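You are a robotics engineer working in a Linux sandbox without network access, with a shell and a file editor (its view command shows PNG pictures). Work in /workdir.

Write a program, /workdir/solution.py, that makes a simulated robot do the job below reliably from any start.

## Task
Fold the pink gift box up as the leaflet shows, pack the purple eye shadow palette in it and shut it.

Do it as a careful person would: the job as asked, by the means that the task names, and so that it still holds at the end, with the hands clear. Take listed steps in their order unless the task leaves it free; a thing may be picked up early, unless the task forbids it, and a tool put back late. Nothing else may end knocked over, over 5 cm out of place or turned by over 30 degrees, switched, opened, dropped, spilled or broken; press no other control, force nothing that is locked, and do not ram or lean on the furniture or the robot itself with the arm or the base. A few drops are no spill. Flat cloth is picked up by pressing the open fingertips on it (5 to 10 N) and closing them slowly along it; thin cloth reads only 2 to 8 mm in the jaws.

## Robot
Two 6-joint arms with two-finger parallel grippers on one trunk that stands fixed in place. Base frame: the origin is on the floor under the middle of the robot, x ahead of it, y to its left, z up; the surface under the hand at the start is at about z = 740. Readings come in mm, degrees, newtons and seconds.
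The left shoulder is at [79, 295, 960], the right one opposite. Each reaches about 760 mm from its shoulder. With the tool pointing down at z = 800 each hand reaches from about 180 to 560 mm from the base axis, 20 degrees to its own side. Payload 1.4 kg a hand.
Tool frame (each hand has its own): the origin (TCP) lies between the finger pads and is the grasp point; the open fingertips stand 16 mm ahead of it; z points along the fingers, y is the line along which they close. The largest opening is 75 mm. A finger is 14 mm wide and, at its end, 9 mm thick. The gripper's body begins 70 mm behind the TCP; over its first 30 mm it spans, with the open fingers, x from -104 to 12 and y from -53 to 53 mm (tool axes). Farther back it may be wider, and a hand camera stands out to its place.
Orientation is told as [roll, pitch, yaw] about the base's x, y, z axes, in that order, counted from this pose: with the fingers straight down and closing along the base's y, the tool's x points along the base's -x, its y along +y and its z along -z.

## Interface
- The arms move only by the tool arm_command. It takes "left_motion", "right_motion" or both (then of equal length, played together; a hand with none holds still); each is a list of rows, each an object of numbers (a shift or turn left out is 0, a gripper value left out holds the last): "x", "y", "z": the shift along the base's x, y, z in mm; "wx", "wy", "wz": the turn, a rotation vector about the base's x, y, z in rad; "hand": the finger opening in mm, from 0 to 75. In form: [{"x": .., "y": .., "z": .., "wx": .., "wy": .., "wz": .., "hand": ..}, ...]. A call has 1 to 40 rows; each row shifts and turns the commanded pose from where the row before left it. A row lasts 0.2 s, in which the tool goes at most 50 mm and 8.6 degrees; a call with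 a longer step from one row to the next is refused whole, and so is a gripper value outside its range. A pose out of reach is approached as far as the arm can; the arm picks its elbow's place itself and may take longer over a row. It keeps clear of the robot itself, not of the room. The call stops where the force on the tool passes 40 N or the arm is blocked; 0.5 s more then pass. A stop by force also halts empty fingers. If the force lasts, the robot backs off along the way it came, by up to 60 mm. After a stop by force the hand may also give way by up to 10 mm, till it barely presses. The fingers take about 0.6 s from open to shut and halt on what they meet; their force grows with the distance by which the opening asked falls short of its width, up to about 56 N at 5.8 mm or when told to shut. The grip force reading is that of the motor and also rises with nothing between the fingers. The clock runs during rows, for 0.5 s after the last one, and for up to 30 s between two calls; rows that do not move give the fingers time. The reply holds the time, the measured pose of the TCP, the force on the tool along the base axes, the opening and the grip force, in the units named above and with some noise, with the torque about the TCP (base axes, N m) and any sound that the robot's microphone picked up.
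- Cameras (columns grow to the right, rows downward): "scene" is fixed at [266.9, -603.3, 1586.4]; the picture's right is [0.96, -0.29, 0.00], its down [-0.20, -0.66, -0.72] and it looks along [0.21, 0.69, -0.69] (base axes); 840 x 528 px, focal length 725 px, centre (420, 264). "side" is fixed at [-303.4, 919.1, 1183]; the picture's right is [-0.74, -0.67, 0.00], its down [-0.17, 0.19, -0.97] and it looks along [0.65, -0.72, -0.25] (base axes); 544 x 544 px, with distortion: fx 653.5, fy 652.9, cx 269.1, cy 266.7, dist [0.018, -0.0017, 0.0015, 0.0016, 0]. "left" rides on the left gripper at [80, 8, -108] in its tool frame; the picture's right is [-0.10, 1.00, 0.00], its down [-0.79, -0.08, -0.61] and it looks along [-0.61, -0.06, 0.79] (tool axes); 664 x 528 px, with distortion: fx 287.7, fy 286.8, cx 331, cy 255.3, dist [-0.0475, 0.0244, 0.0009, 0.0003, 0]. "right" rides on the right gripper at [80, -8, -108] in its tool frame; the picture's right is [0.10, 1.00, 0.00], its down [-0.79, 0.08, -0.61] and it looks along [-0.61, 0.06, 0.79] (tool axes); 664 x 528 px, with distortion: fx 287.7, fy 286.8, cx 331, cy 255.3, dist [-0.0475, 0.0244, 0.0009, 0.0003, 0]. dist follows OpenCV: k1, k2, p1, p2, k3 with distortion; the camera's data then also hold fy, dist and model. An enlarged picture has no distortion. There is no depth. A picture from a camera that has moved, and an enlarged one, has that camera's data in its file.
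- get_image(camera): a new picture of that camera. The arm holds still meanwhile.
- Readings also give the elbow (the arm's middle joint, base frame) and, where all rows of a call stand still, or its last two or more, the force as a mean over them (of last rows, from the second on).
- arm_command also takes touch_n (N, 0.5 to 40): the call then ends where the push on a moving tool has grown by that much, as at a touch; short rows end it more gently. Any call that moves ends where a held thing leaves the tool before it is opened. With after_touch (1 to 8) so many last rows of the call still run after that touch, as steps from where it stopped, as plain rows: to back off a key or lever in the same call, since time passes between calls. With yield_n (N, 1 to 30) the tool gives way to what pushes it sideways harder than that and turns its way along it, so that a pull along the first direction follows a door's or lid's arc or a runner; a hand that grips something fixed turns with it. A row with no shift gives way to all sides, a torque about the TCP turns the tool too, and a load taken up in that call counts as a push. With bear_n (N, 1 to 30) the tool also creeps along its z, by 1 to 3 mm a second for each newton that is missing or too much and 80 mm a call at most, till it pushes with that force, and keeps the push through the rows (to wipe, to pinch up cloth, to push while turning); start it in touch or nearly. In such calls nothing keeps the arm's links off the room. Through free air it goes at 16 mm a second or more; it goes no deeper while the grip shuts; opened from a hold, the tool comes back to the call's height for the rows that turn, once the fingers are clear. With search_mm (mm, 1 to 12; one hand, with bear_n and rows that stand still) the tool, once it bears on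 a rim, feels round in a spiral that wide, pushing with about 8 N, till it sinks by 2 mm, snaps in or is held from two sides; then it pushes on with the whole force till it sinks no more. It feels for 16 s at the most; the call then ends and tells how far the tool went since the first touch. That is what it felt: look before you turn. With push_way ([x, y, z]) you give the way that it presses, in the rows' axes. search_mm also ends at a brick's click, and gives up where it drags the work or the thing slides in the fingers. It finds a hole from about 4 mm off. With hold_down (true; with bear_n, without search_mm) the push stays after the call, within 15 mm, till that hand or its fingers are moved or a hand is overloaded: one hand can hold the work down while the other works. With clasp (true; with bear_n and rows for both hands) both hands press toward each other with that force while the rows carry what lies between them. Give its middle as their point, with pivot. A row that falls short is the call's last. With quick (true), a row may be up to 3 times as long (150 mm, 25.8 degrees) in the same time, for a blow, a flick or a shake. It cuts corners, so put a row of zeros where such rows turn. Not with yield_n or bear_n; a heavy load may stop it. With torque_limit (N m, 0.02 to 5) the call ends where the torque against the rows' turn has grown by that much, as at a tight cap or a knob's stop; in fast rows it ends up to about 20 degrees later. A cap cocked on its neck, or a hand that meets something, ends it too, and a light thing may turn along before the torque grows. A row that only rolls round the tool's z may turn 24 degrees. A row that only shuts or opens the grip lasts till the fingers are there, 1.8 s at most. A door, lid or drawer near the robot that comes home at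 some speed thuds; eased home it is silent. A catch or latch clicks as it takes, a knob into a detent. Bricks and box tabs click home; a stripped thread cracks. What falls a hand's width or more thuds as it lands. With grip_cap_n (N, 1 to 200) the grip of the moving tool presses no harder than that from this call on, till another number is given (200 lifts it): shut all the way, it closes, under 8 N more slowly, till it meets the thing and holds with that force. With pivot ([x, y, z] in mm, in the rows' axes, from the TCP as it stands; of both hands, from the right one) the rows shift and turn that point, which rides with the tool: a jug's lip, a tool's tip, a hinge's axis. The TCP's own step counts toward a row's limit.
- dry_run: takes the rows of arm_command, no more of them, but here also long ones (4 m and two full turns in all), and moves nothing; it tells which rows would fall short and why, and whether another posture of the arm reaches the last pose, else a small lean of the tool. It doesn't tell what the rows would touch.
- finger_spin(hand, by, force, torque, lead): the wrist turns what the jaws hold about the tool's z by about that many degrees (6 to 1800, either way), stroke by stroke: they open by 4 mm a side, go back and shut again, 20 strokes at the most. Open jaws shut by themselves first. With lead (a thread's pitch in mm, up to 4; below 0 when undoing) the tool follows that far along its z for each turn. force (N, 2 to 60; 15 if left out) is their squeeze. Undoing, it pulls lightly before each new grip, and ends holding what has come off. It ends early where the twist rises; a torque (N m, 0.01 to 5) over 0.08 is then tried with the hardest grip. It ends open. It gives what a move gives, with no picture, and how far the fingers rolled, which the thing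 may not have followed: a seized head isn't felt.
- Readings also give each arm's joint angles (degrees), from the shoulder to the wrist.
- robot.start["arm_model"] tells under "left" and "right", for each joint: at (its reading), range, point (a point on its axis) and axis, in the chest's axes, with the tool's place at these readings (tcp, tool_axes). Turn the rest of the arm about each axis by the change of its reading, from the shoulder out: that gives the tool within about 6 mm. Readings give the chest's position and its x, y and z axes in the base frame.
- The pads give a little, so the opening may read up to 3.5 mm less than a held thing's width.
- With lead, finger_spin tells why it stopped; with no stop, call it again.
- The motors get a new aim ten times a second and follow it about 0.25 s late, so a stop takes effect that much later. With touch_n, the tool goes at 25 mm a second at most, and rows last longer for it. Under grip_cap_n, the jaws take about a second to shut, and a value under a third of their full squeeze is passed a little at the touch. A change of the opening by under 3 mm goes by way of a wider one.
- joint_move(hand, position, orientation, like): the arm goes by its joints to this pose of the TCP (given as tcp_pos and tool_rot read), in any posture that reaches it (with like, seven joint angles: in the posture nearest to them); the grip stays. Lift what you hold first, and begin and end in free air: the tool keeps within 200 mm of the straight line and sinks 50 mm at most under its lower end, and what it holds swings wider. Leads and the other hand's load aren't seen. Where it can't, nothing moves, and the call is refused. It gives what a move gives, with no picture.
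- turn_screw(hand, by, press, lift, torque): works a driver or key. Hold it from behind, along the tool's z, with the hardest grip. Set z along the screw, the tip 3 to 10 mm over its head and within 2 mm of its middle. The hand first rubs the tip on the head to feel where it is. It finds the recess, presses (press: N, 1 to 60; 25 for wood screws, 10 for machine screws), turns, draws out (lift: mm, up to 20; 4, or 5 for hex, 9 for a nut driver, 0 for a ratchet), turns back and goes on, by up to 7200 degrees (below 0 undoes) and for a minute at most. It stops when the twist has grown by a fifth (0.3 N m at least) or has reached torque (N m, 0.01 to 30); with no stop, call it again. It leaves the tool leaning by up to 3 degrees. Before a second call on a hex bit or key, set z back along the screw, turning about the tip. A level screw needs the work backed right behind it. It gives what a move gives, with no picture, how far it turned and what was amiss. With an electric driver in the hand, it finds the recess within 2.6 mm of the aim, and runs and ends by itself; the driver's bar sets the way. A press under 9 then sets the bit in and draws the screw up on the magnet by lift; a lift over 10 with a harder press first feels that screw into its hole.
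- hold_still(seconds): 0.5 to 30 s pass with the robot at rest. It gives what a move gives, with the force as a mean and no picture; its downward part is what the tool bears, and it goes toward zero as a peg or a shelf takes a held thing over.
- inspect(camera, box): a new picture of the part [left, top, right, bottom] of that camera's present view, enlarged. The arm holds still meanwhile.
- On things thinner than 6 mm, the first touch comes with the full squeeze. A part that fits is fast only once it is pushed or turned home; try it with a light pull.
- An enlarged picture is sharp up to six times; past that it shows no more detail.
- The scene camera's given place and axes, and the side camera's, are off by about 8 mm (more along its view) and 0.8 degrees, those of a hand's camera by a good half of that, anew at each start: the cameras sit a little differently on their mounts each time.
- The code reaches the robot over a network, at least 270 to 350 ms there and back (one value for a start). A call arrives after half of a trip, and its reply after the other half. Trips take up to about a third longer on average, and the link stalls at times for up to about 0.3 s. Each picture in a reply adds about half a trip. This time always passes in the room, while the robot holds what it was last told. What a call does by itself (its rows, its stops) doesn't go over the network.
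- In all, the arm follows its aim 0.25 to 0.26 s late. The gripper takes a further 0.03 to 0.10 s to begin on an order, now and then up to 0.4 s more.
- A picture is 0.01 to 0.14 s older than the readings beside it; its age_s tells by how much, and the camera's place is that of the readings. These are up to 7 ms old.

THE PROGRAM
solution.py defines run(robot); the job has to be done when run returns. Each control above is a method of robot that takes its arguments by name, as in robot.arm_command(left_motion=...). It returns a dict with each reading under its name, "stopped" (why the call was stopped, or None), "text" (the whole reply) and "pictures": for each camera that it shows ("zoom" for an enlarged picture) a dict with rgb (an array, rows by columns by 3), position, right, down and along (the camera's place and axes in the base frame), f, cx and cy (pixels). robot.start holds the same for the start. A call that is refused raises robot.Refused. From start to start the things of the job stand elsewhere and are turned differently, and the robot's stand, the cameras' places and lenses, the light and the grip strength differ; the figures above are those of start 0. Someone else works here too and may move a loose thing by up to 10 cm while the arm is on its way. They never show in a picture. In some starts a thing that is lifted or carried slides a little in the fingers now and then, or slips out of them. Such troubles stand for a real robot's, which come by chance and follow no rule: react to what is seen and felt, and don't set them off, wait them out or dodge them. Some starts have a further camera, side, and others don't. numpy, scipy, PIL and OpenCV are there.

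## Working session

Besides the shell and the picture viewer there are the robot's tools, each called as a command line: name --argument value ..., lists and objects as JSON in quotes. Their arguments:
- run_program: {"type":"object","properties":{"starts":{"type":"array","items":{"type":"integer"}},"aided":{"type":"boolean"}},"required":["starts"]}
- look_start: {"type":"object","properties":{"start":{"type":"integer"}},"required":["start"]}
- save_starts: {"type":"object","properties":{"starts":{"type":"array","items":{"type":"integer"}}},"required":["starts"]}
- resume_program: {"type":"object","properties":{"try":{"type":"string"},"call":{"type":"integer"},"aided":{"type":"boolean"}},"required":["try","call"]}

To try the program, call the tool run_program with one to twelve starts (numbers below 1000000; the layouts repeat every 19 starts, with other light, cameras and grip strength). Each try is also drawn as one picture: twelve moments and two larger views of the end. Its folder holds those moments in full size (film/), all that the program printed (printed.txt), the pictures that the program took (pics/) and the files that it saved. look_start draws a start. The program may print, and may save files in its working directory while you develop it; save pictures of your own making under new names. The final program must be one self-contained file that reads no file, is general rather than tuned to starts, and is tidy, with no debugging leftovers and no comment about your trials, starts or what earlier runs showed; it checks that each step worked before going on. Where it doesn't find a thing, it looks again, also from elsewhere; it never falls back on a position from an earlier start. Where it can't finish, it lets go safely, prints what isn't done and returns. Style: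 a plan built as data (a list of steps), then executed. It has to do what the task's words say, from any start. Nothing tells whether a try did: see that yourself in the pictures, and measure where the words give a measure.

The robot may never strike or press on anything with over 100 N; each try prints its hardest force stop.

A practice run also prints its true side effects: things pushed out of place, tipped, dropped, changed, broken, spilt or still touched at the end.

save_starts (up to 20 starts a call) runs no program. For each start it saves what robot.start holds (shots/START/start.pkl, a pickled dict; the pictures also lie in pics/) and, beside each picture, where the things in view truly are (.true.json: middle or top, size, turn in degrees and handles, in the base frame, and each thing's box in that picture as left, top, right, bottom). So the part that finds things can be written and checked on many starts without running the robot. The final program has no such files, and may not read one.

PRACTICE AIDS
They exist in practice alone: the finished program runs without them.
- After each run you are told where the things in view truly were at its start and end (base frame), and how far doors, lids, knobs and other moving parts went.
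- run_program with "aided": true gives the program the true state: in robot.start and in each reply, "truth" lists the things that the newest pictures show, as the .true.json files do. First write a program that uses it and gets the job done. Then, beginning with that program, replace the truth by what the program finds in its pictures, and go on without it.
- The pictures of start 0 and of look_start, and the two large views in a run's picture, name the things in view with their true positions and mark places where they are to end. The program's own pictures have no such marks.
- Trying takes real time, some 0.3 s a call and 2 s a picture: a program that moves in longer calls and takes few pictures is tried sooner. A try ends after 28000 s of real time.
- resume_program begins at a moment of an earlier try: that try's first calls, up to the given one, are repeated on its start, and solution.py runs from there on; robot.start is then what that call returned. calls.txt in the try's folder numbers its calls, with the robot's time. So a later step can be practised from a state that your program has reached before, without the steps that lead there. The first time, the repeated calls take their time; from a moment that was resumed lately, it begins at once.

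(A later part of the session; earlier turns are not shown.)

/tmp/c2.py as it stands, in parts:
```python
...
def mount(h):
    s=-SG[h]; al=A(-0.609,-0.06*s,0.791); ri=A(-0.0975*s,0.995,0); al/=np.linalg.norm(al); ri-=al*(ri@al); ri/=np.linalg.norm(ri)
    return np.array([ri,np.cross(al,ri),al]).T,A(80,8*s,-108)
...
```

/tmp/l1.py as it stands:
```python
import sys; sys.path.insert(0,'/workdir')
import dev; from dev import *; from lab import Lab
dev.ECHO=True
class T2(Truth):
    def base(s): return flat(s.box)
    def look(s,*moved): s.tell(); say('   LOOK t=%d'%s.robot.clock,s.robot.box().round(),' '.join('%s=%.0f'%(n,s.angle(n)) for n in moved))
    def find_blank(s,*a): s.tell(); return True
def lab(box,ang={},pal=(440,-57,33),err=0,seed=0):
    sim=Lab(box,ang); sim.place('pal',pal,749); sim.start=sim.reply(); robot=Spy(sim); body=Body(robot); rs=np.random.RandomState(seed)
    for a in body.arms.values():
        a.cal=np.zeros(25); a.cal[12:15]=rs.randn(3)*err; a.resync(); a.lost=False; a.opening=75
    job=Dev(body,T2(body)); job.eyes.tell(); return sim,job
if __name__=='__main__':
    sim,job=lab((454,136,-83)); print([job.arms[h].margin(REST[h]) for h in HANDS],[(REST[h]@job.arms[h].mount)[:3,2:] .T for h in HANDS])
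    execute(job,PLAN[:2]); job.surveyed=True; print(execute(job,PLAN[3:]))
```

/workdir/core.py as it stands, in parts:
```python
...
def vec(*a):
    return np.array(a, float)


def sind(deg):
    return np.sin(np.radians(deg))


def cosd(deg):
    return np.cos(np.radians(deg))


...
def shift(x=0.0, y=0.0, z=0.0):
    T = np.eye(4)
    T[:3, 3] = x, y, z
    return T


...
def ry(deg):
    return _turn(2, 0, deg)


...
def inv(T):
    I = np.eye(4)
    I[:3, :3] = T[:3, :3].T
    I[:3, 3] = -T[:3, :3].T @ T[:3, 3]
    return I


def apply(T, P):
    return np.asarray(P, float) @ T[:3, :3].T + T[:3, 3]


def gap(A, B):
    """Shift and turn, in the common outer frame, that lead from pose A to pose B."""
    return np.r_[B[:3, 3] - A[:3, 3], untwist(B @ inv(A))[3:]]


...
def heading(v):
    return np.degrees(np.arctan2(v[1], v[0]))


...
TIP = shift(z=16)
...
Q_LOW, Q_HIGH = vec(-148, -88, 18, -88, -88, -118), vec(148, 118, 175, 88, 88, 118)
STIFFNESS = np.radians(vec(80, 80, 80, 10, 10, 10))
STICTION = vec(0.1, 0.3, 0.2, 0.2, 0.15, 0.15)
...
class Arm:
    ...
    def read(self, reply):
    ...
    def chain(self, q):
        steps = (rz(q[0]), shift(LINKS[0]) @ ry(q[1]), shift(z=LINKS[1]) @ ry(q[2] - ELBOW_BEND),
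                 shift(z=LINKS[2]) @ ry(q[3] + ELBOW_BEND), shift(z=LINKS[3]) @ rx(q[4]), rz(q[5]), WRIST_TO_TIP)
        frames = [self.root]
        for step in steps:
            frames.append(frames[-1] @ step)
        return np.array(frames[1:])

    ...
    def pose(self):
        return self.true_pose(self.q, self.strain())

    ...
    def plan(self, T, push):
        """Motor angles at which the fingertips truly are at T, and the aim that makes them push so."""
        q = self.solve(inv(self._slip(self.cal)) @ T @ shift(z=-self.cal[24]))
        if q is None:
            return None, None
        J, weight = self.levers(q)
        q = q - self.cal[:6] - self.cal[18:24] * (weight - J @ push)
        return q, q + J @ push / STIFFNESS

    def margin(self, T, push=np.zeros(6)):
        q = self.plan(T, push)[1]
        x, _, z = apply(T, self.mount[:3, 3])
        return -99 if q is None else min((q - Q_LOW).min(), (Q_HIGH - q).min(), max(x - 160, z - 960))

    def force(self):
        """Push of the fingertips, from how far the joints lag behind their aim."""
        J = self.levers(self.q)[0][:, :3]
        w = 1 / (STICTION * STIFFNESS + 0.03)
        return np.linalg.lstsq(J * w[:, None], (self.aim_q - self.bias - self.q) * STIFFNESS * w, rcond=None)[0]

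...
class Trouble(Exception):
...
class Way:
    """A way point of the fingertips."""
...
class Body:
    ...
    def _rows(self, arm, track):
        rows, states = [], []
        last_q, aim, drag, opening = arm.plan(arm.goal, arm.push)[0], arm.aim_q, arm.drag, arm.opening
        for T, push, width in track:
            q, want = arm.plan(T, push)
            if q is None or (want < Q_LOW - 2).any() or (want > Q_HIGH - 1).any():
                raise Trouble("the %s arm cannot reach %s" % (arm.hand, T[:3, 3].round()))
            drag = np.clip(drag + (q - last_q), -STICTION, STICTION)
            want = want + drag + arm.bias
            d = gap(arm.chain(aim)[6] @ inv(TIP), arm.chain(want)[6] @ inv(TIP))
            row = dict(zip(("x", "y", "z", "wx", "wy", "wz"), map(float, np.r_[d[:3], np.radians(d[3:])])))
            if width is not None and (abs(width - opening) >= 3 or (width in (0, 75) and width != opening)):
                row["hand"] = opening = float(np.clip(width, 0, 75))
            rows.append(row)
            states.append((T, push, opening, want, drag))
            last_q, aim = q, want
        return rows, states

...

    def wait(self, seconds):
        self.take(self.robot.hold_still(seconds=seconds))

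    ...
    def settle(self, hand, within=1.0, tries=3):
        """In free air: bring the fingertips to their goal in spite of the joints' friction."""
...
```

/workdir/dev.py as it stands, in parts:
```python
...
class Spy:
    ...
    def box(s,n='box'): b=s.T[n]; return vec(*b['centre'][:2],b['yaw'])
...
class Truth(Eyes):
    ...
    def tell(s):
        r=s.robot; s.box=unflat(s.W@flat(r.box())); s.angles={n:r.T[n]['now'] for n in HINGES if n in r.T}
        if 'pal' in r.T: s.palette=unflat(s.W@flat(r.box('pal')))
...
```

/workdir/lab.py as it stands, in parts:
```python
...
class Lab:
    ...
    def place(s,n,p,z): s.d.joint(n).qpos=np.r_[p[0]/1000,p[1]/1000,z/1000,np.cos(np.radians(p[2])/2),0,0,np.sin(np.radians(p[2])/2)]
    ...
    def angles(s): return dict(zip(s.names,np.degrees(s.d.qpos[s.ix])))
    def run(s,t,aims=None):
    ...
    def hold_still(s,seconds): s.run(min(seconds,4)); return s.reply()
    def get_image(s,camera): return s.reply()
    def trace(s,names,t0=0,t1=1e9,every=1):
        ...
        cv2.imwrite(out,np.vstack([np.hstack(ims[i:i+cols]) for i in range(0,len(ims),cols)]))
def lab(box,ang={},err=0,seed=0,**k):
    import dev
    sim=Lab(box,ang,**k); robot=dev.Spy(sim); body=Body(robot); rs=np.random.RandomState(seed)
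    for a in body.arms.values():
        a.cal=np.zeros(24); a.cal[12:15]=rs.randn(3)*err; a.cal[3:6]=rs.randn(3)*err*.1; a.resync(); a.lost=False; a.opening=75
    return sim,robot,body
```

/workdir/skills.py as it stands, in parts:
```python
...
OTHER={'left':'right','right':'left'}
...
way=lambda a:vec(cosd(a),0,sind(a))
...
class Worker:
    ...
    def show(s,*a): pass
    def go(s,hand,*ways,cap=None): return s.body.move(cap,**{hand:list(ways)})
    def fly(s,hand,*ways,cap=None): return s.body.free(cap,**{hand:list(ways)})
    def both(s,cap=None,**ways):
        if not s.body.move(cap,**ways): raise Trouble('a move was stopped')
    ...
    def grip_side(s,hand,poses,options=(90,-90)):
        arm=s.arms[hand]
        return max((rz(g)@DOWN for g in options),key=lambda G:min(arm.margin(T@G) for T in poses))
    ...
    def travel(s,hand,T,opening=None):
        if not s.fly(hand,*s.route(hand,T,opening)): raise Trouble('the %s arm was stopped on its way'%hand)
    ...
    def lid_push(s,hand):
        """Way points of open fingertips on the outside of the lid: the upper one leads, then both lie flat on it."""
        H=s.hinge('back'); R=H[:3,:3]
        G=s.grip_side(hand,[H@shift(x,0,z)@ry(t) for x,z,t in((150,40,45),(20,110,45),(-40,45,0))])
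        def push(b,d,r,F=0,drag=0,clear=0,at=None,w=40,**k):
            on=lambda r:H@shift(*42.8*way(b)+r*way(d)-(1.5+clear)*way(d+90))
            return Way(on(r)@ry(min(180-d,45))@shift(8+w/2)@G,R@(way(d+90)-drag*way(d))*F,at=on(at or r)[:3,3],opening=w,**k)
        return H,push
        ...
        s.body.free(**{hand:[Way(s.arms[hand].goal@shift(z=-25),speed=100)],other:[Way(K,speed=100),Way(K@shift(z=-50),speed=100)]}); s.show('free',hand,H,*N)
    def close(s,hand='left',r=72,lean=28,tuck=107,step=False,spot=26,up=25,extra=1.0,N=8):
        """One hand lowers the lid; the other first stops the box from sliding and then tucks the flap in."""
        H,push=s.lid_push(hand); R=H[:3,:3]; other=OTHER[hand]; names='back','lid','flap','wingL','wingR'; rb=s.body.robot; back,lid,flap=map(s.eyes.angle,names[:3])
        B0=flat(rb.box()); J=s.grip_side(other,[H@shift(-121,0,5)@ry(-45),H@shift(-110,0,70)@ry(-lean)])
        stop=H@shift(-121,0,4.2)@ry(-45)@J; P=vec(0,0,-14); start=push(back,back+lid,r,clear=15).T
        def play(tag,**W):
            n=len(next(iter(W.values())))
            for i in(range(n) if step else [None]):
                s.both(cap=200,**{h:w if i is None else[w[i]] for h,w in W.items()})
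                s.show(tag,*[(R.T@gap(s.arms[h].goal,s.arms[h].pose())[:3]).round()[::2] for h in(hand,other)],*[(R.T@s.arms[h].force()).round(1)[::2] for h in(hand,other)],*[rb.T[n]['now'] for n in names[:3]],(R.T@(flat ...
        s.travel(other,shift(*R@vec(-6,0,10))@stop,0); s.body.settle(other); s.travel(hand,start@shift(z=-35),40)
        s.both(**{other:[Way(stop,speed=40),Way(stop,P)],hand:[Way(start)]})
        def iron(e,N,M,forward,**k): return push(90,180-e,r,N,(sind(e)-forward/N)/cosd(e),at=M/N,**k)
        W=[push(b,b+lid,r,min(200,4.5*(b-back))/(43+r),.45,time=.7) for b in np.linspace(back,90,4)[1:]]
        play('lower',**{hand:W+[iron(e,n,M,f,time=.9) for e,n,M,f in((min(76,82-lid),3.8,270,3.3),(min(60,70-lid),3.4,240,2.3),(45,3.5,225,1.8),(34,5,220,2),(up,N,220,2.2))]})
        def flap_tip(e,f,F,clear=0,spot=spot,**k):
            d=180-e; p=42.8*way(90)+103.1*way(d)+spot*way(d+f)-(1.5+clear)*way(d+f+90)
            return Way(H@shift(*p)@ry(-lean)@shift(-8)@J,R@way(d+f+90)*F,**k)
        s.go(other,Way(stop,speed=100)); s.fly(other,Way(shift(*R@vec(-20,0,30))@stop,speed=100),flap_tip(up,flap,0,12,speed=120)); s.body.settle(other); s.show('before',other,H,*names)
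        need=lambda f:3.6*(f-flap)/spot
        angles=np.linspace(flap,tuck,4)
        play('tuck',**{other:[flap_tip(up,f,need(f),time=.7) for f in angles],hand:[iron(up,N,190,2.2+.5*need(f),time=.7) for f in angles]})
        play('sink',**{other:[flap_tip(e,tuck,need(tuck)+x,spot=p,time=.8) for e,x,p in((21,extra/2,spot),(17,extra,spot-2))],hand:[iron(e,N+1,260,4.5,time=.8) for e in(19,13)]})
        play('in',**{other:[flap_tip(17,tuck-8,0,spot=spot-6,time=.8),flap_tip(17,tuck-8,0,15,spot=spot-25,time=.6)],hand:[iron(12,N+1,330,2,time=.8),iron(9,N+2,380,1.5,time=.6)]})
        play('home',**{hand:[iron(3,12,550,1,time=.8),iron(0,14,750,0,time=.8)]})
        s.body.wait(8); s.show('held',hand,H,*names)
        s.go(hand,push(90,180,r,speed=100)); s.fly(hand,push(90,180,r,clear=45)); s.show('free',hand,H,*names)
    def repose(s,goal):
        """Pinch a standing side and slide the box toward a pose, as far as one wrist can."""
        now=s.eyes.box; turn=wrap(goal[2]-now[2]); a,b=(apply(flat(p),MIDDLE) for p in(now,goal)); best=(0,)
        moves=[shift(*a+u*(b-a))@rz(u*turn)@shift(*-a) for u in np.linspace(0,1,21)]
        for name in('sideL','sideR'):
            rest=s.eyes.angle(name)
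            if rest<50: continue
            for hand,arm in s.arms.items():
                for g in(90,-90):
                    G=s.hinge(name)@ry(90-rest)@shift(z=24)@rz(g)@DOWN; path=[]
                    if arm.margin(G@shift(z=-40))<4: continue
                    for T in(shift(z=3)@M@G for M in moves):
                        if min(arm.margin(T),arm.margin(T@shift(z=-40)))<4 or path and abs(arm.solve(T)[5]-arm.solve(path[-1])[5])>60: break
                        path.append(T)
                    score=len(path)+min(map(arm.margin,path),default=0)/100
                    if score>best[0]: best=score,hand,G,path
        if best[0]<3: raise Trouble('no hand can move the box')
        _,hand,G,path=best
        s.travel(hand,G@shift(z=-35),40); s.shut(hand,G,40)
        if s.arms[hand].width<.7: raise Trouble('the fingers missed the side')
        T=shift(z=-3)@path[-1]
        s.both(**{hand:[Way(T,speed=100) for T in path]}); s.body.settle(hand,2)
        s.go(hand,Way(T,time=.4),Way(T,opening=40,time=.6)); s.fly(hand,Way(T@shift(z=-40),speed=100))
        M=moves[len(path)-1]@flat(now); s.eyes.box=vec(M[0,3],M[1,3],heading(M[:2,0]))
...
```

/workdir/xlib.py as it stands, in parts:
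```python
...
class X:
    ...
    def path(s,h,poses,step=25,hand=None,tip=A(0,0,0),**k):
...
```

```bash
cd /workdir
python3 - <<'E'
def sub(f,*pairs):
    s=open(f).read()
    for a,b in pairs:
        assert a in s,(f,a); s=s.replace(a,b)
    open(f,'w').write(s)
sub('core.py',
("""        x, _, z = apply(T, self.mount[:3, 3])
        return -99 if q is None else min((q - Q_LOW).min(), (Q_HIGH - q).min(), max(x - 160, z - 960))
""","""        if q is None:
            return -99
        x, _, z = apply(T, HAND_BALLS[:, :3]).T
        room = np.hypot(np.maximum(x - STAND[0], 0), np.maximum(z - STAND[1], 0)) - HAND_BALLS[:, 3]
        x, _, z = apply(T, self.mount[:3, 3])
        return min((q - Q_LOW).min(), (Q_HIGH - q).min(), room.min() + 4, max(x - 160, z - 960))
"""),
("STIFFNESS = np","HAND_BALLS = np.array([(-44, 0, -140, 72), (-26, 0, -70, 50)])\nSTAND = (170, 895)\nSTIFFNESS = np"),
("""            d = gap(arm.chain(aim)[6] @ inv(TIP), arm.chain(want)[6] @ inv(TIP))
            row = dict(zip(("x", "y", "z", "wx", "wy", "wz"), map(float, np.r_[d[:3], np.radians(d[3:])])))
""","""            row = arm.row(aim, want)
"""),
("    def force(self):","""    def row(self, before, after):
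        d = gap(self.chain(before)[6] @ inv(TIP), self.chain(after)[6] @ inv(TIP))
        return dict(zip(("x", "y", "z", "wx", "wy", "wz"), map(float, np.r_[d[:3], np.radians(d[3:])])))

    def force(self):"""),
("    def wait(self, seconds):","""    def allows(self, hand, ways):
        \"\"\"Whether the arm can pass these way points without meeting the robot itself.\"\"\"
        arm = self.arms[hand]
        aims = [arm.aim_q] + [arm.plan(way.T, way.push)[1] for way in ways]
        if any(q is None for q in aims):
            return False
        return "short" not in self.robot.dry_run(**{hand + "_motion": list(map(arm.row, aims, aims[1:]))[:40]})["text"]

    def wait(self, seconds):"""))
s=open('skills.py').read()
i,j=s.index("    def close(s,"),s.index("    def repose(")
s=s[:i]+'''    def close(s,hand='left',r=67,w=50,lean=24,tuck=110,spot=26,up=27,N=10,aim=-12):
        """One hand lowers the lid; the other first stops the box from sliding and then tucks the flap in."""
        H,push=s.lid_push(hand); R=H[:3,:3]; other=OTHER[hand]; names='back','lid','flap'; rb=s.body.robot; back,lid,flap=map(s.eyes.angle,names)
        J=s.grip_side(other,[H@shift(-121,0,5)@ry(-45),H@shift(-110,0,70)@ry(-lean)])
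        stop=H@shift(-121,0,4.2)@ry(-45)@J; P=vec(0,0,-14); start=push(back,back+lid,r,clear=15,w=w).T
        lag=lambda h:R.T@gap(s.arms[h].pose(),s.arms[h].goal)[:3]
        slope=lambda:heading(-(R.T@s.arms[hand].pose()[:3,2])[[2,0]])
        def play(tag,**W):
            s.both(cap=200,**W); s.show(tag,'e=%.1f'%slope(),*[lag(h).round()[::2] for h in(hand,other)],*[(R.T@s.arms[h].force()).round()[::2] for h in(hand,other)],*[rb.T[n]['now'] for n in names])
        def iron(e,N,M,forward,**k): return push(90,180-e,r,N,(sind(e)-forward/N)/cosd(e),at=M/N,w=w,**k)
        def flap_tip(e,f,F,clear=0,spot=spot,**k):
            d=180-e; p=42.8*way(90)+103.1*way(d)+spot*way(d+f)-(1.5+clear)*way(d+f+90)
            return Way(H@shift(*p)@ry(-lean)@shift(-8)@J,R@way(aim)*F,**k)
        s.travel(other,shift(*R@vec(-6,0,10))@stop,0); s.body.settle(other); s.travel(hand,start@shift(z=-35),w)
        s.both(**{other:[Way(stop,speed=40),Way(stop,P)],hand:[Way(start)]})
        W=[push(b,b+lid,r,min(200,4.5*(b-back))/(43+r),.45,w=w,time=.7) for b in np.linspace(back,90,4)[1:]]
        play('lower',**{hand:W+[iron(e,n,M,f,time=.9) for e,n,M,f in((min(76,82-lid),3.8,255,3.3),(min(60,70-lid),3.6,240,2.3),(45,4,225,1.8),(35,6,220,2),(up,N,220,2.2))]})
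        s.go(other,Way(stop,speed=100)); s.fly(other,Way(shift(*R@vec(-20,0,30))@stop,speed=100),flap_tip(up,flap,0,12,speed=120)); s.body.settle(other)
        need=lambda f:4.2*(f-flap)/spot; angles=np.linspace(flap,tuck,4); F=need(tuck)
        play('tuck',**{other:[flap_tip(up,f,need(f),time=.7) for f in angles],hand:[iron(up,N,170,2.2+.5*need(f),time=.7) for f in angles]})
        for _ in range(3):
            if lag(other)[0]<1.5: break
            F+=min(2.5,.5*lag(other)[0]); play('more',**{other:[flap_tip(up,tuck,F,time=.6)],hand:[iron(up,N,170,2.2+.5*F,time=.6)]})
        for extra in(.5,2.5,4.5):
            play('sink',**{other:[flap_tip(e,tuck,F+extra,spot=p,time=.8) for e,p in((22,spot),(17,spot-5))],hand:[iron(e,N,240,2.2+.5*F,time=.8) for e in(21,14.5)]})
            if slope()<17: break
        else: raise Trouble('the flap did not go in')
        play('in',**{other:[flap_tip(17,tuck-8,0,spot=spot-8,time=.8),flap_tip(17,tuck-8,0,15,spot=spot-25,time=.6)],hand:[iron(12,N,330,2,time=.8),iron(9,N,380,1.5,time=.6)]})
        play('home',**{hand:[iron(3,12,550,1,time=.8),iron(0,16,850,0,time=.8)]})
        s.body.wait(10); s.show('held',hand,H,*names)
        s.go(hand,push(90,180,r,w=w,speed=100)); s.fly(hand,push(90,180,r,w=w,clear=45)); s.show('free',hand,H,*names)
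'''+s[j:]
open('skills.py','w').write(s)
E
cp /tmp/l1.py labjob.py; python3 - <<'E'
s=open('/workdir/labjob.py').read()
s=s.replace("err=0,seed=0):\n    sim=Lab(box,ang)","err=0,seed=0,**k):\n    sim=Lab(box,ang,**k)").replace("a.cal[12:15]=rs.randn(3)*err;","a.cal[12:15]=rs.randn(3)*err;")
open('/workdir/labjob.py','w').write(s[:s.index("if __name__")])
s=open('/workdir/lab.py').read()
s=s.replace("    def get_image(","    def dry_run(s,**k): return dict(text='')\n    def get_image(")
open('/workdir/lab.py','w').write(s)
E
cat > /tmp/l2.py <<'E'
import sys; sys.path.insert(0,'/workdir')
from labjob import *
def test(flap=60,echo=True,kw={},**k):
    dev.ECHO=echo
    a=dict(sideL=89,sideR=89,fearL=89,fearR=89,bearL=90,bearR=90,front=90,top=90,inner=90,wingL=96,wingR=96,flap=flap,back=47)
    sim,job=lab(LID,a,pal=LID,**k); sim.place('pal',LID,752.2); sim.run(.3); job.eyes.tell()
    try: job.close(**kw); r=''
    except Trouble as e: r=e
    sim.run(2); A=sim.angles(); print(flap,k,kw,r,{n:round(A[n]) for n in('back','lid','flap')},(job.body.robot.box()-LID).round()); return sim,job
if __name__=='__main__':
    test(mu=.5)
    for k in(dict(mu=.4),dict(mu=.7),dict(mu=.5,My=.0015),dict(mu=.5,My=.0026)): test(echo=False,**k)
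    for seed in range(1,5): test(flap=(55,68)[seed%2],echo=False,mu=.5,err=1.5,seed=seed)
E
time python3 /tmp/l2.py
```

```text
7 lower e=26.8 [-0.  3.] [2. 2.] [-2. -8.] [  1. -14.] 90.6 62.7 60.1
11 tuck e=26.2 [-2.  4.] [ 1. -4.] [-6. -6.] [ 9. -4.] 85.4 68.5 115.6
12 sink e=14.9 [1. 1.] [2. 4.] [-6. -8.] [ 8. -1.] 86.9 78.3 116.7
13 in e=11.1 [10. -0.] [-0. -0.] [ 0. -9.] [-0.  1.] 87.2 81.7 93.3
14 home e=1.7 [11. -1.] [-0. -0.] [  3. -16.] [-0.  1.] 87.9 90.5 87.9
   15 held [-44.  -1.  45.] tilt -1 F [  2.  -0. -16.] w 50.0 g 0 back=87.9 lid=90.9 flap=87.6
   17 free [-36.  -0.  90.] tilt -0 F [ 0. -0.  1.] w 50.0 g 0 back=87.9 lid=89.4 flap=88.9
60 {'mu': 0.5} {}  {'back': 88, 'lid': 89, 'flap': 89} [ -1. -16.  -0.]
60 {'mu': 0.4} {}  {'back': 88, 'lid': 89, 'flap': 89} [ -1. -16.  -0.]
60 {'mu': 0.7} {}  {'back': 88, 'lid': 89, 'flap': 89} [ -1. -16.  -0.]
60 {'mu': 0.5, 'My': 0.0015} {}  {'back': 87, 'lid': 79, 'flap': 94} [ -2. -16.  -0.]
60 {'mu': 0.5, 'My': 0.0026} {}  {'back': 57, 'lid': 1, 'flap': 60} [ -24. -149.    0.]
68 {'mu': 0.5, 'err': 1.5, 'seed': 1} {}  {'back': 88, 'lid': 88, 'flap': 90} [ -1. -18.  -0.]
55 {'mu': 0.5, 'err': 1.5, 'seed': 2} {}  {'back': 81, 'lid': 60, 'flap': 77} [ -1. -11.   0.]
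68 {'mu': 0.5, 'err': 1.5, 'seed': 3} {}  {'back': 88, 'lid': 88, 'flap': 90} [ -1. -18.  -0.]
55 {'mu': 0.5, 'err': 1.5, 'seed': 4} {}  {'back': 87, 'lid': 82, 'flap': 93} [ -1. -15.  -0.]
real	3m21.788s
user	3m21.122s
sys	0m0.311s
```

```bash
cd /workdir; ls -la; wc -l *.py; nproc; free -g
```

```text
total 172
drwxr-xr-x  8 agent agent  4096 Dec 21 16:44 .
drwxr-xr-x 22 root  root   4096 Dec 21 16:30 ..
drwxr-xr-x  2 agent agent  4096 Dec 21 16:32 __pycache__
-rw-r--r--  1 agent agent 12356 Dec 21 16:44 core.py
-rw-r--r--  1 agent agent  5280 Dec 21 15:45 dev.py
-rw-r--r--  1 agent agent  1587 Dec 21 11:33 feas.py
-rw-r--r--  1 agent agent  1666 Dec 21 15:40 ghost.py
-rw-r--r--  1 agent agent  5523 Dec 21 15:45 job.py
-rw-r--r--  1 agent agent 13137 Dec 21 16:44 lab.py
-rw-r--r--  1 agent agent   733 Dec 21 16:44 labjob.py
-rw-r--r--  1 agent agent   834 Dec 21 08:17 mont.py
drwxr-xr-x  2 agent agent  4096 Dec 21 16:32 old
drwxr-xr-x  2 agent agent  4096 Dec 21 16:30 pics
-rw-r--r--  1 agent agent    15 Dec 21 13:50 resume.txt
drwxr-xr-x 55 agent agent  4096 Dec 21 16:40 runs
-rw-r--r--  1 agent agent  4448 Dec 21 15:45 see.py
drwxr-xr-x 21 agent agent  4096 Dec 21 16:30 shots
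-rw-r--r--  1 agent agent 26075 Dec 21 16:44 skills.py
-rw-r--r--  1 agent agent   147 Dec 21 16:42 solution.py
drwxr-xr-x  3 agent agent  4096 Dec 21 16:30 start0
-rw-r--r--  1 agent agent  7336 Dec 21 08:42 vis.py
-rw-r--r--  1 agent agent  4176 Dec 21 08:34 xlib.py
  322 core.py
   68 dev.py
   23 feas.py
   35 ghost.py
   88 job.py
  141 lab.py
   12 labjob.py
   17 mont.py
   98 see.py
  347 skills.py
    5 solution.py
  119 vis.py
   74 xlib.py
 1349 total
2
               total        used        free      shared  buff/cache   available
Mem:               3           0           3           0           0           3
Swap:              0           0           0
```

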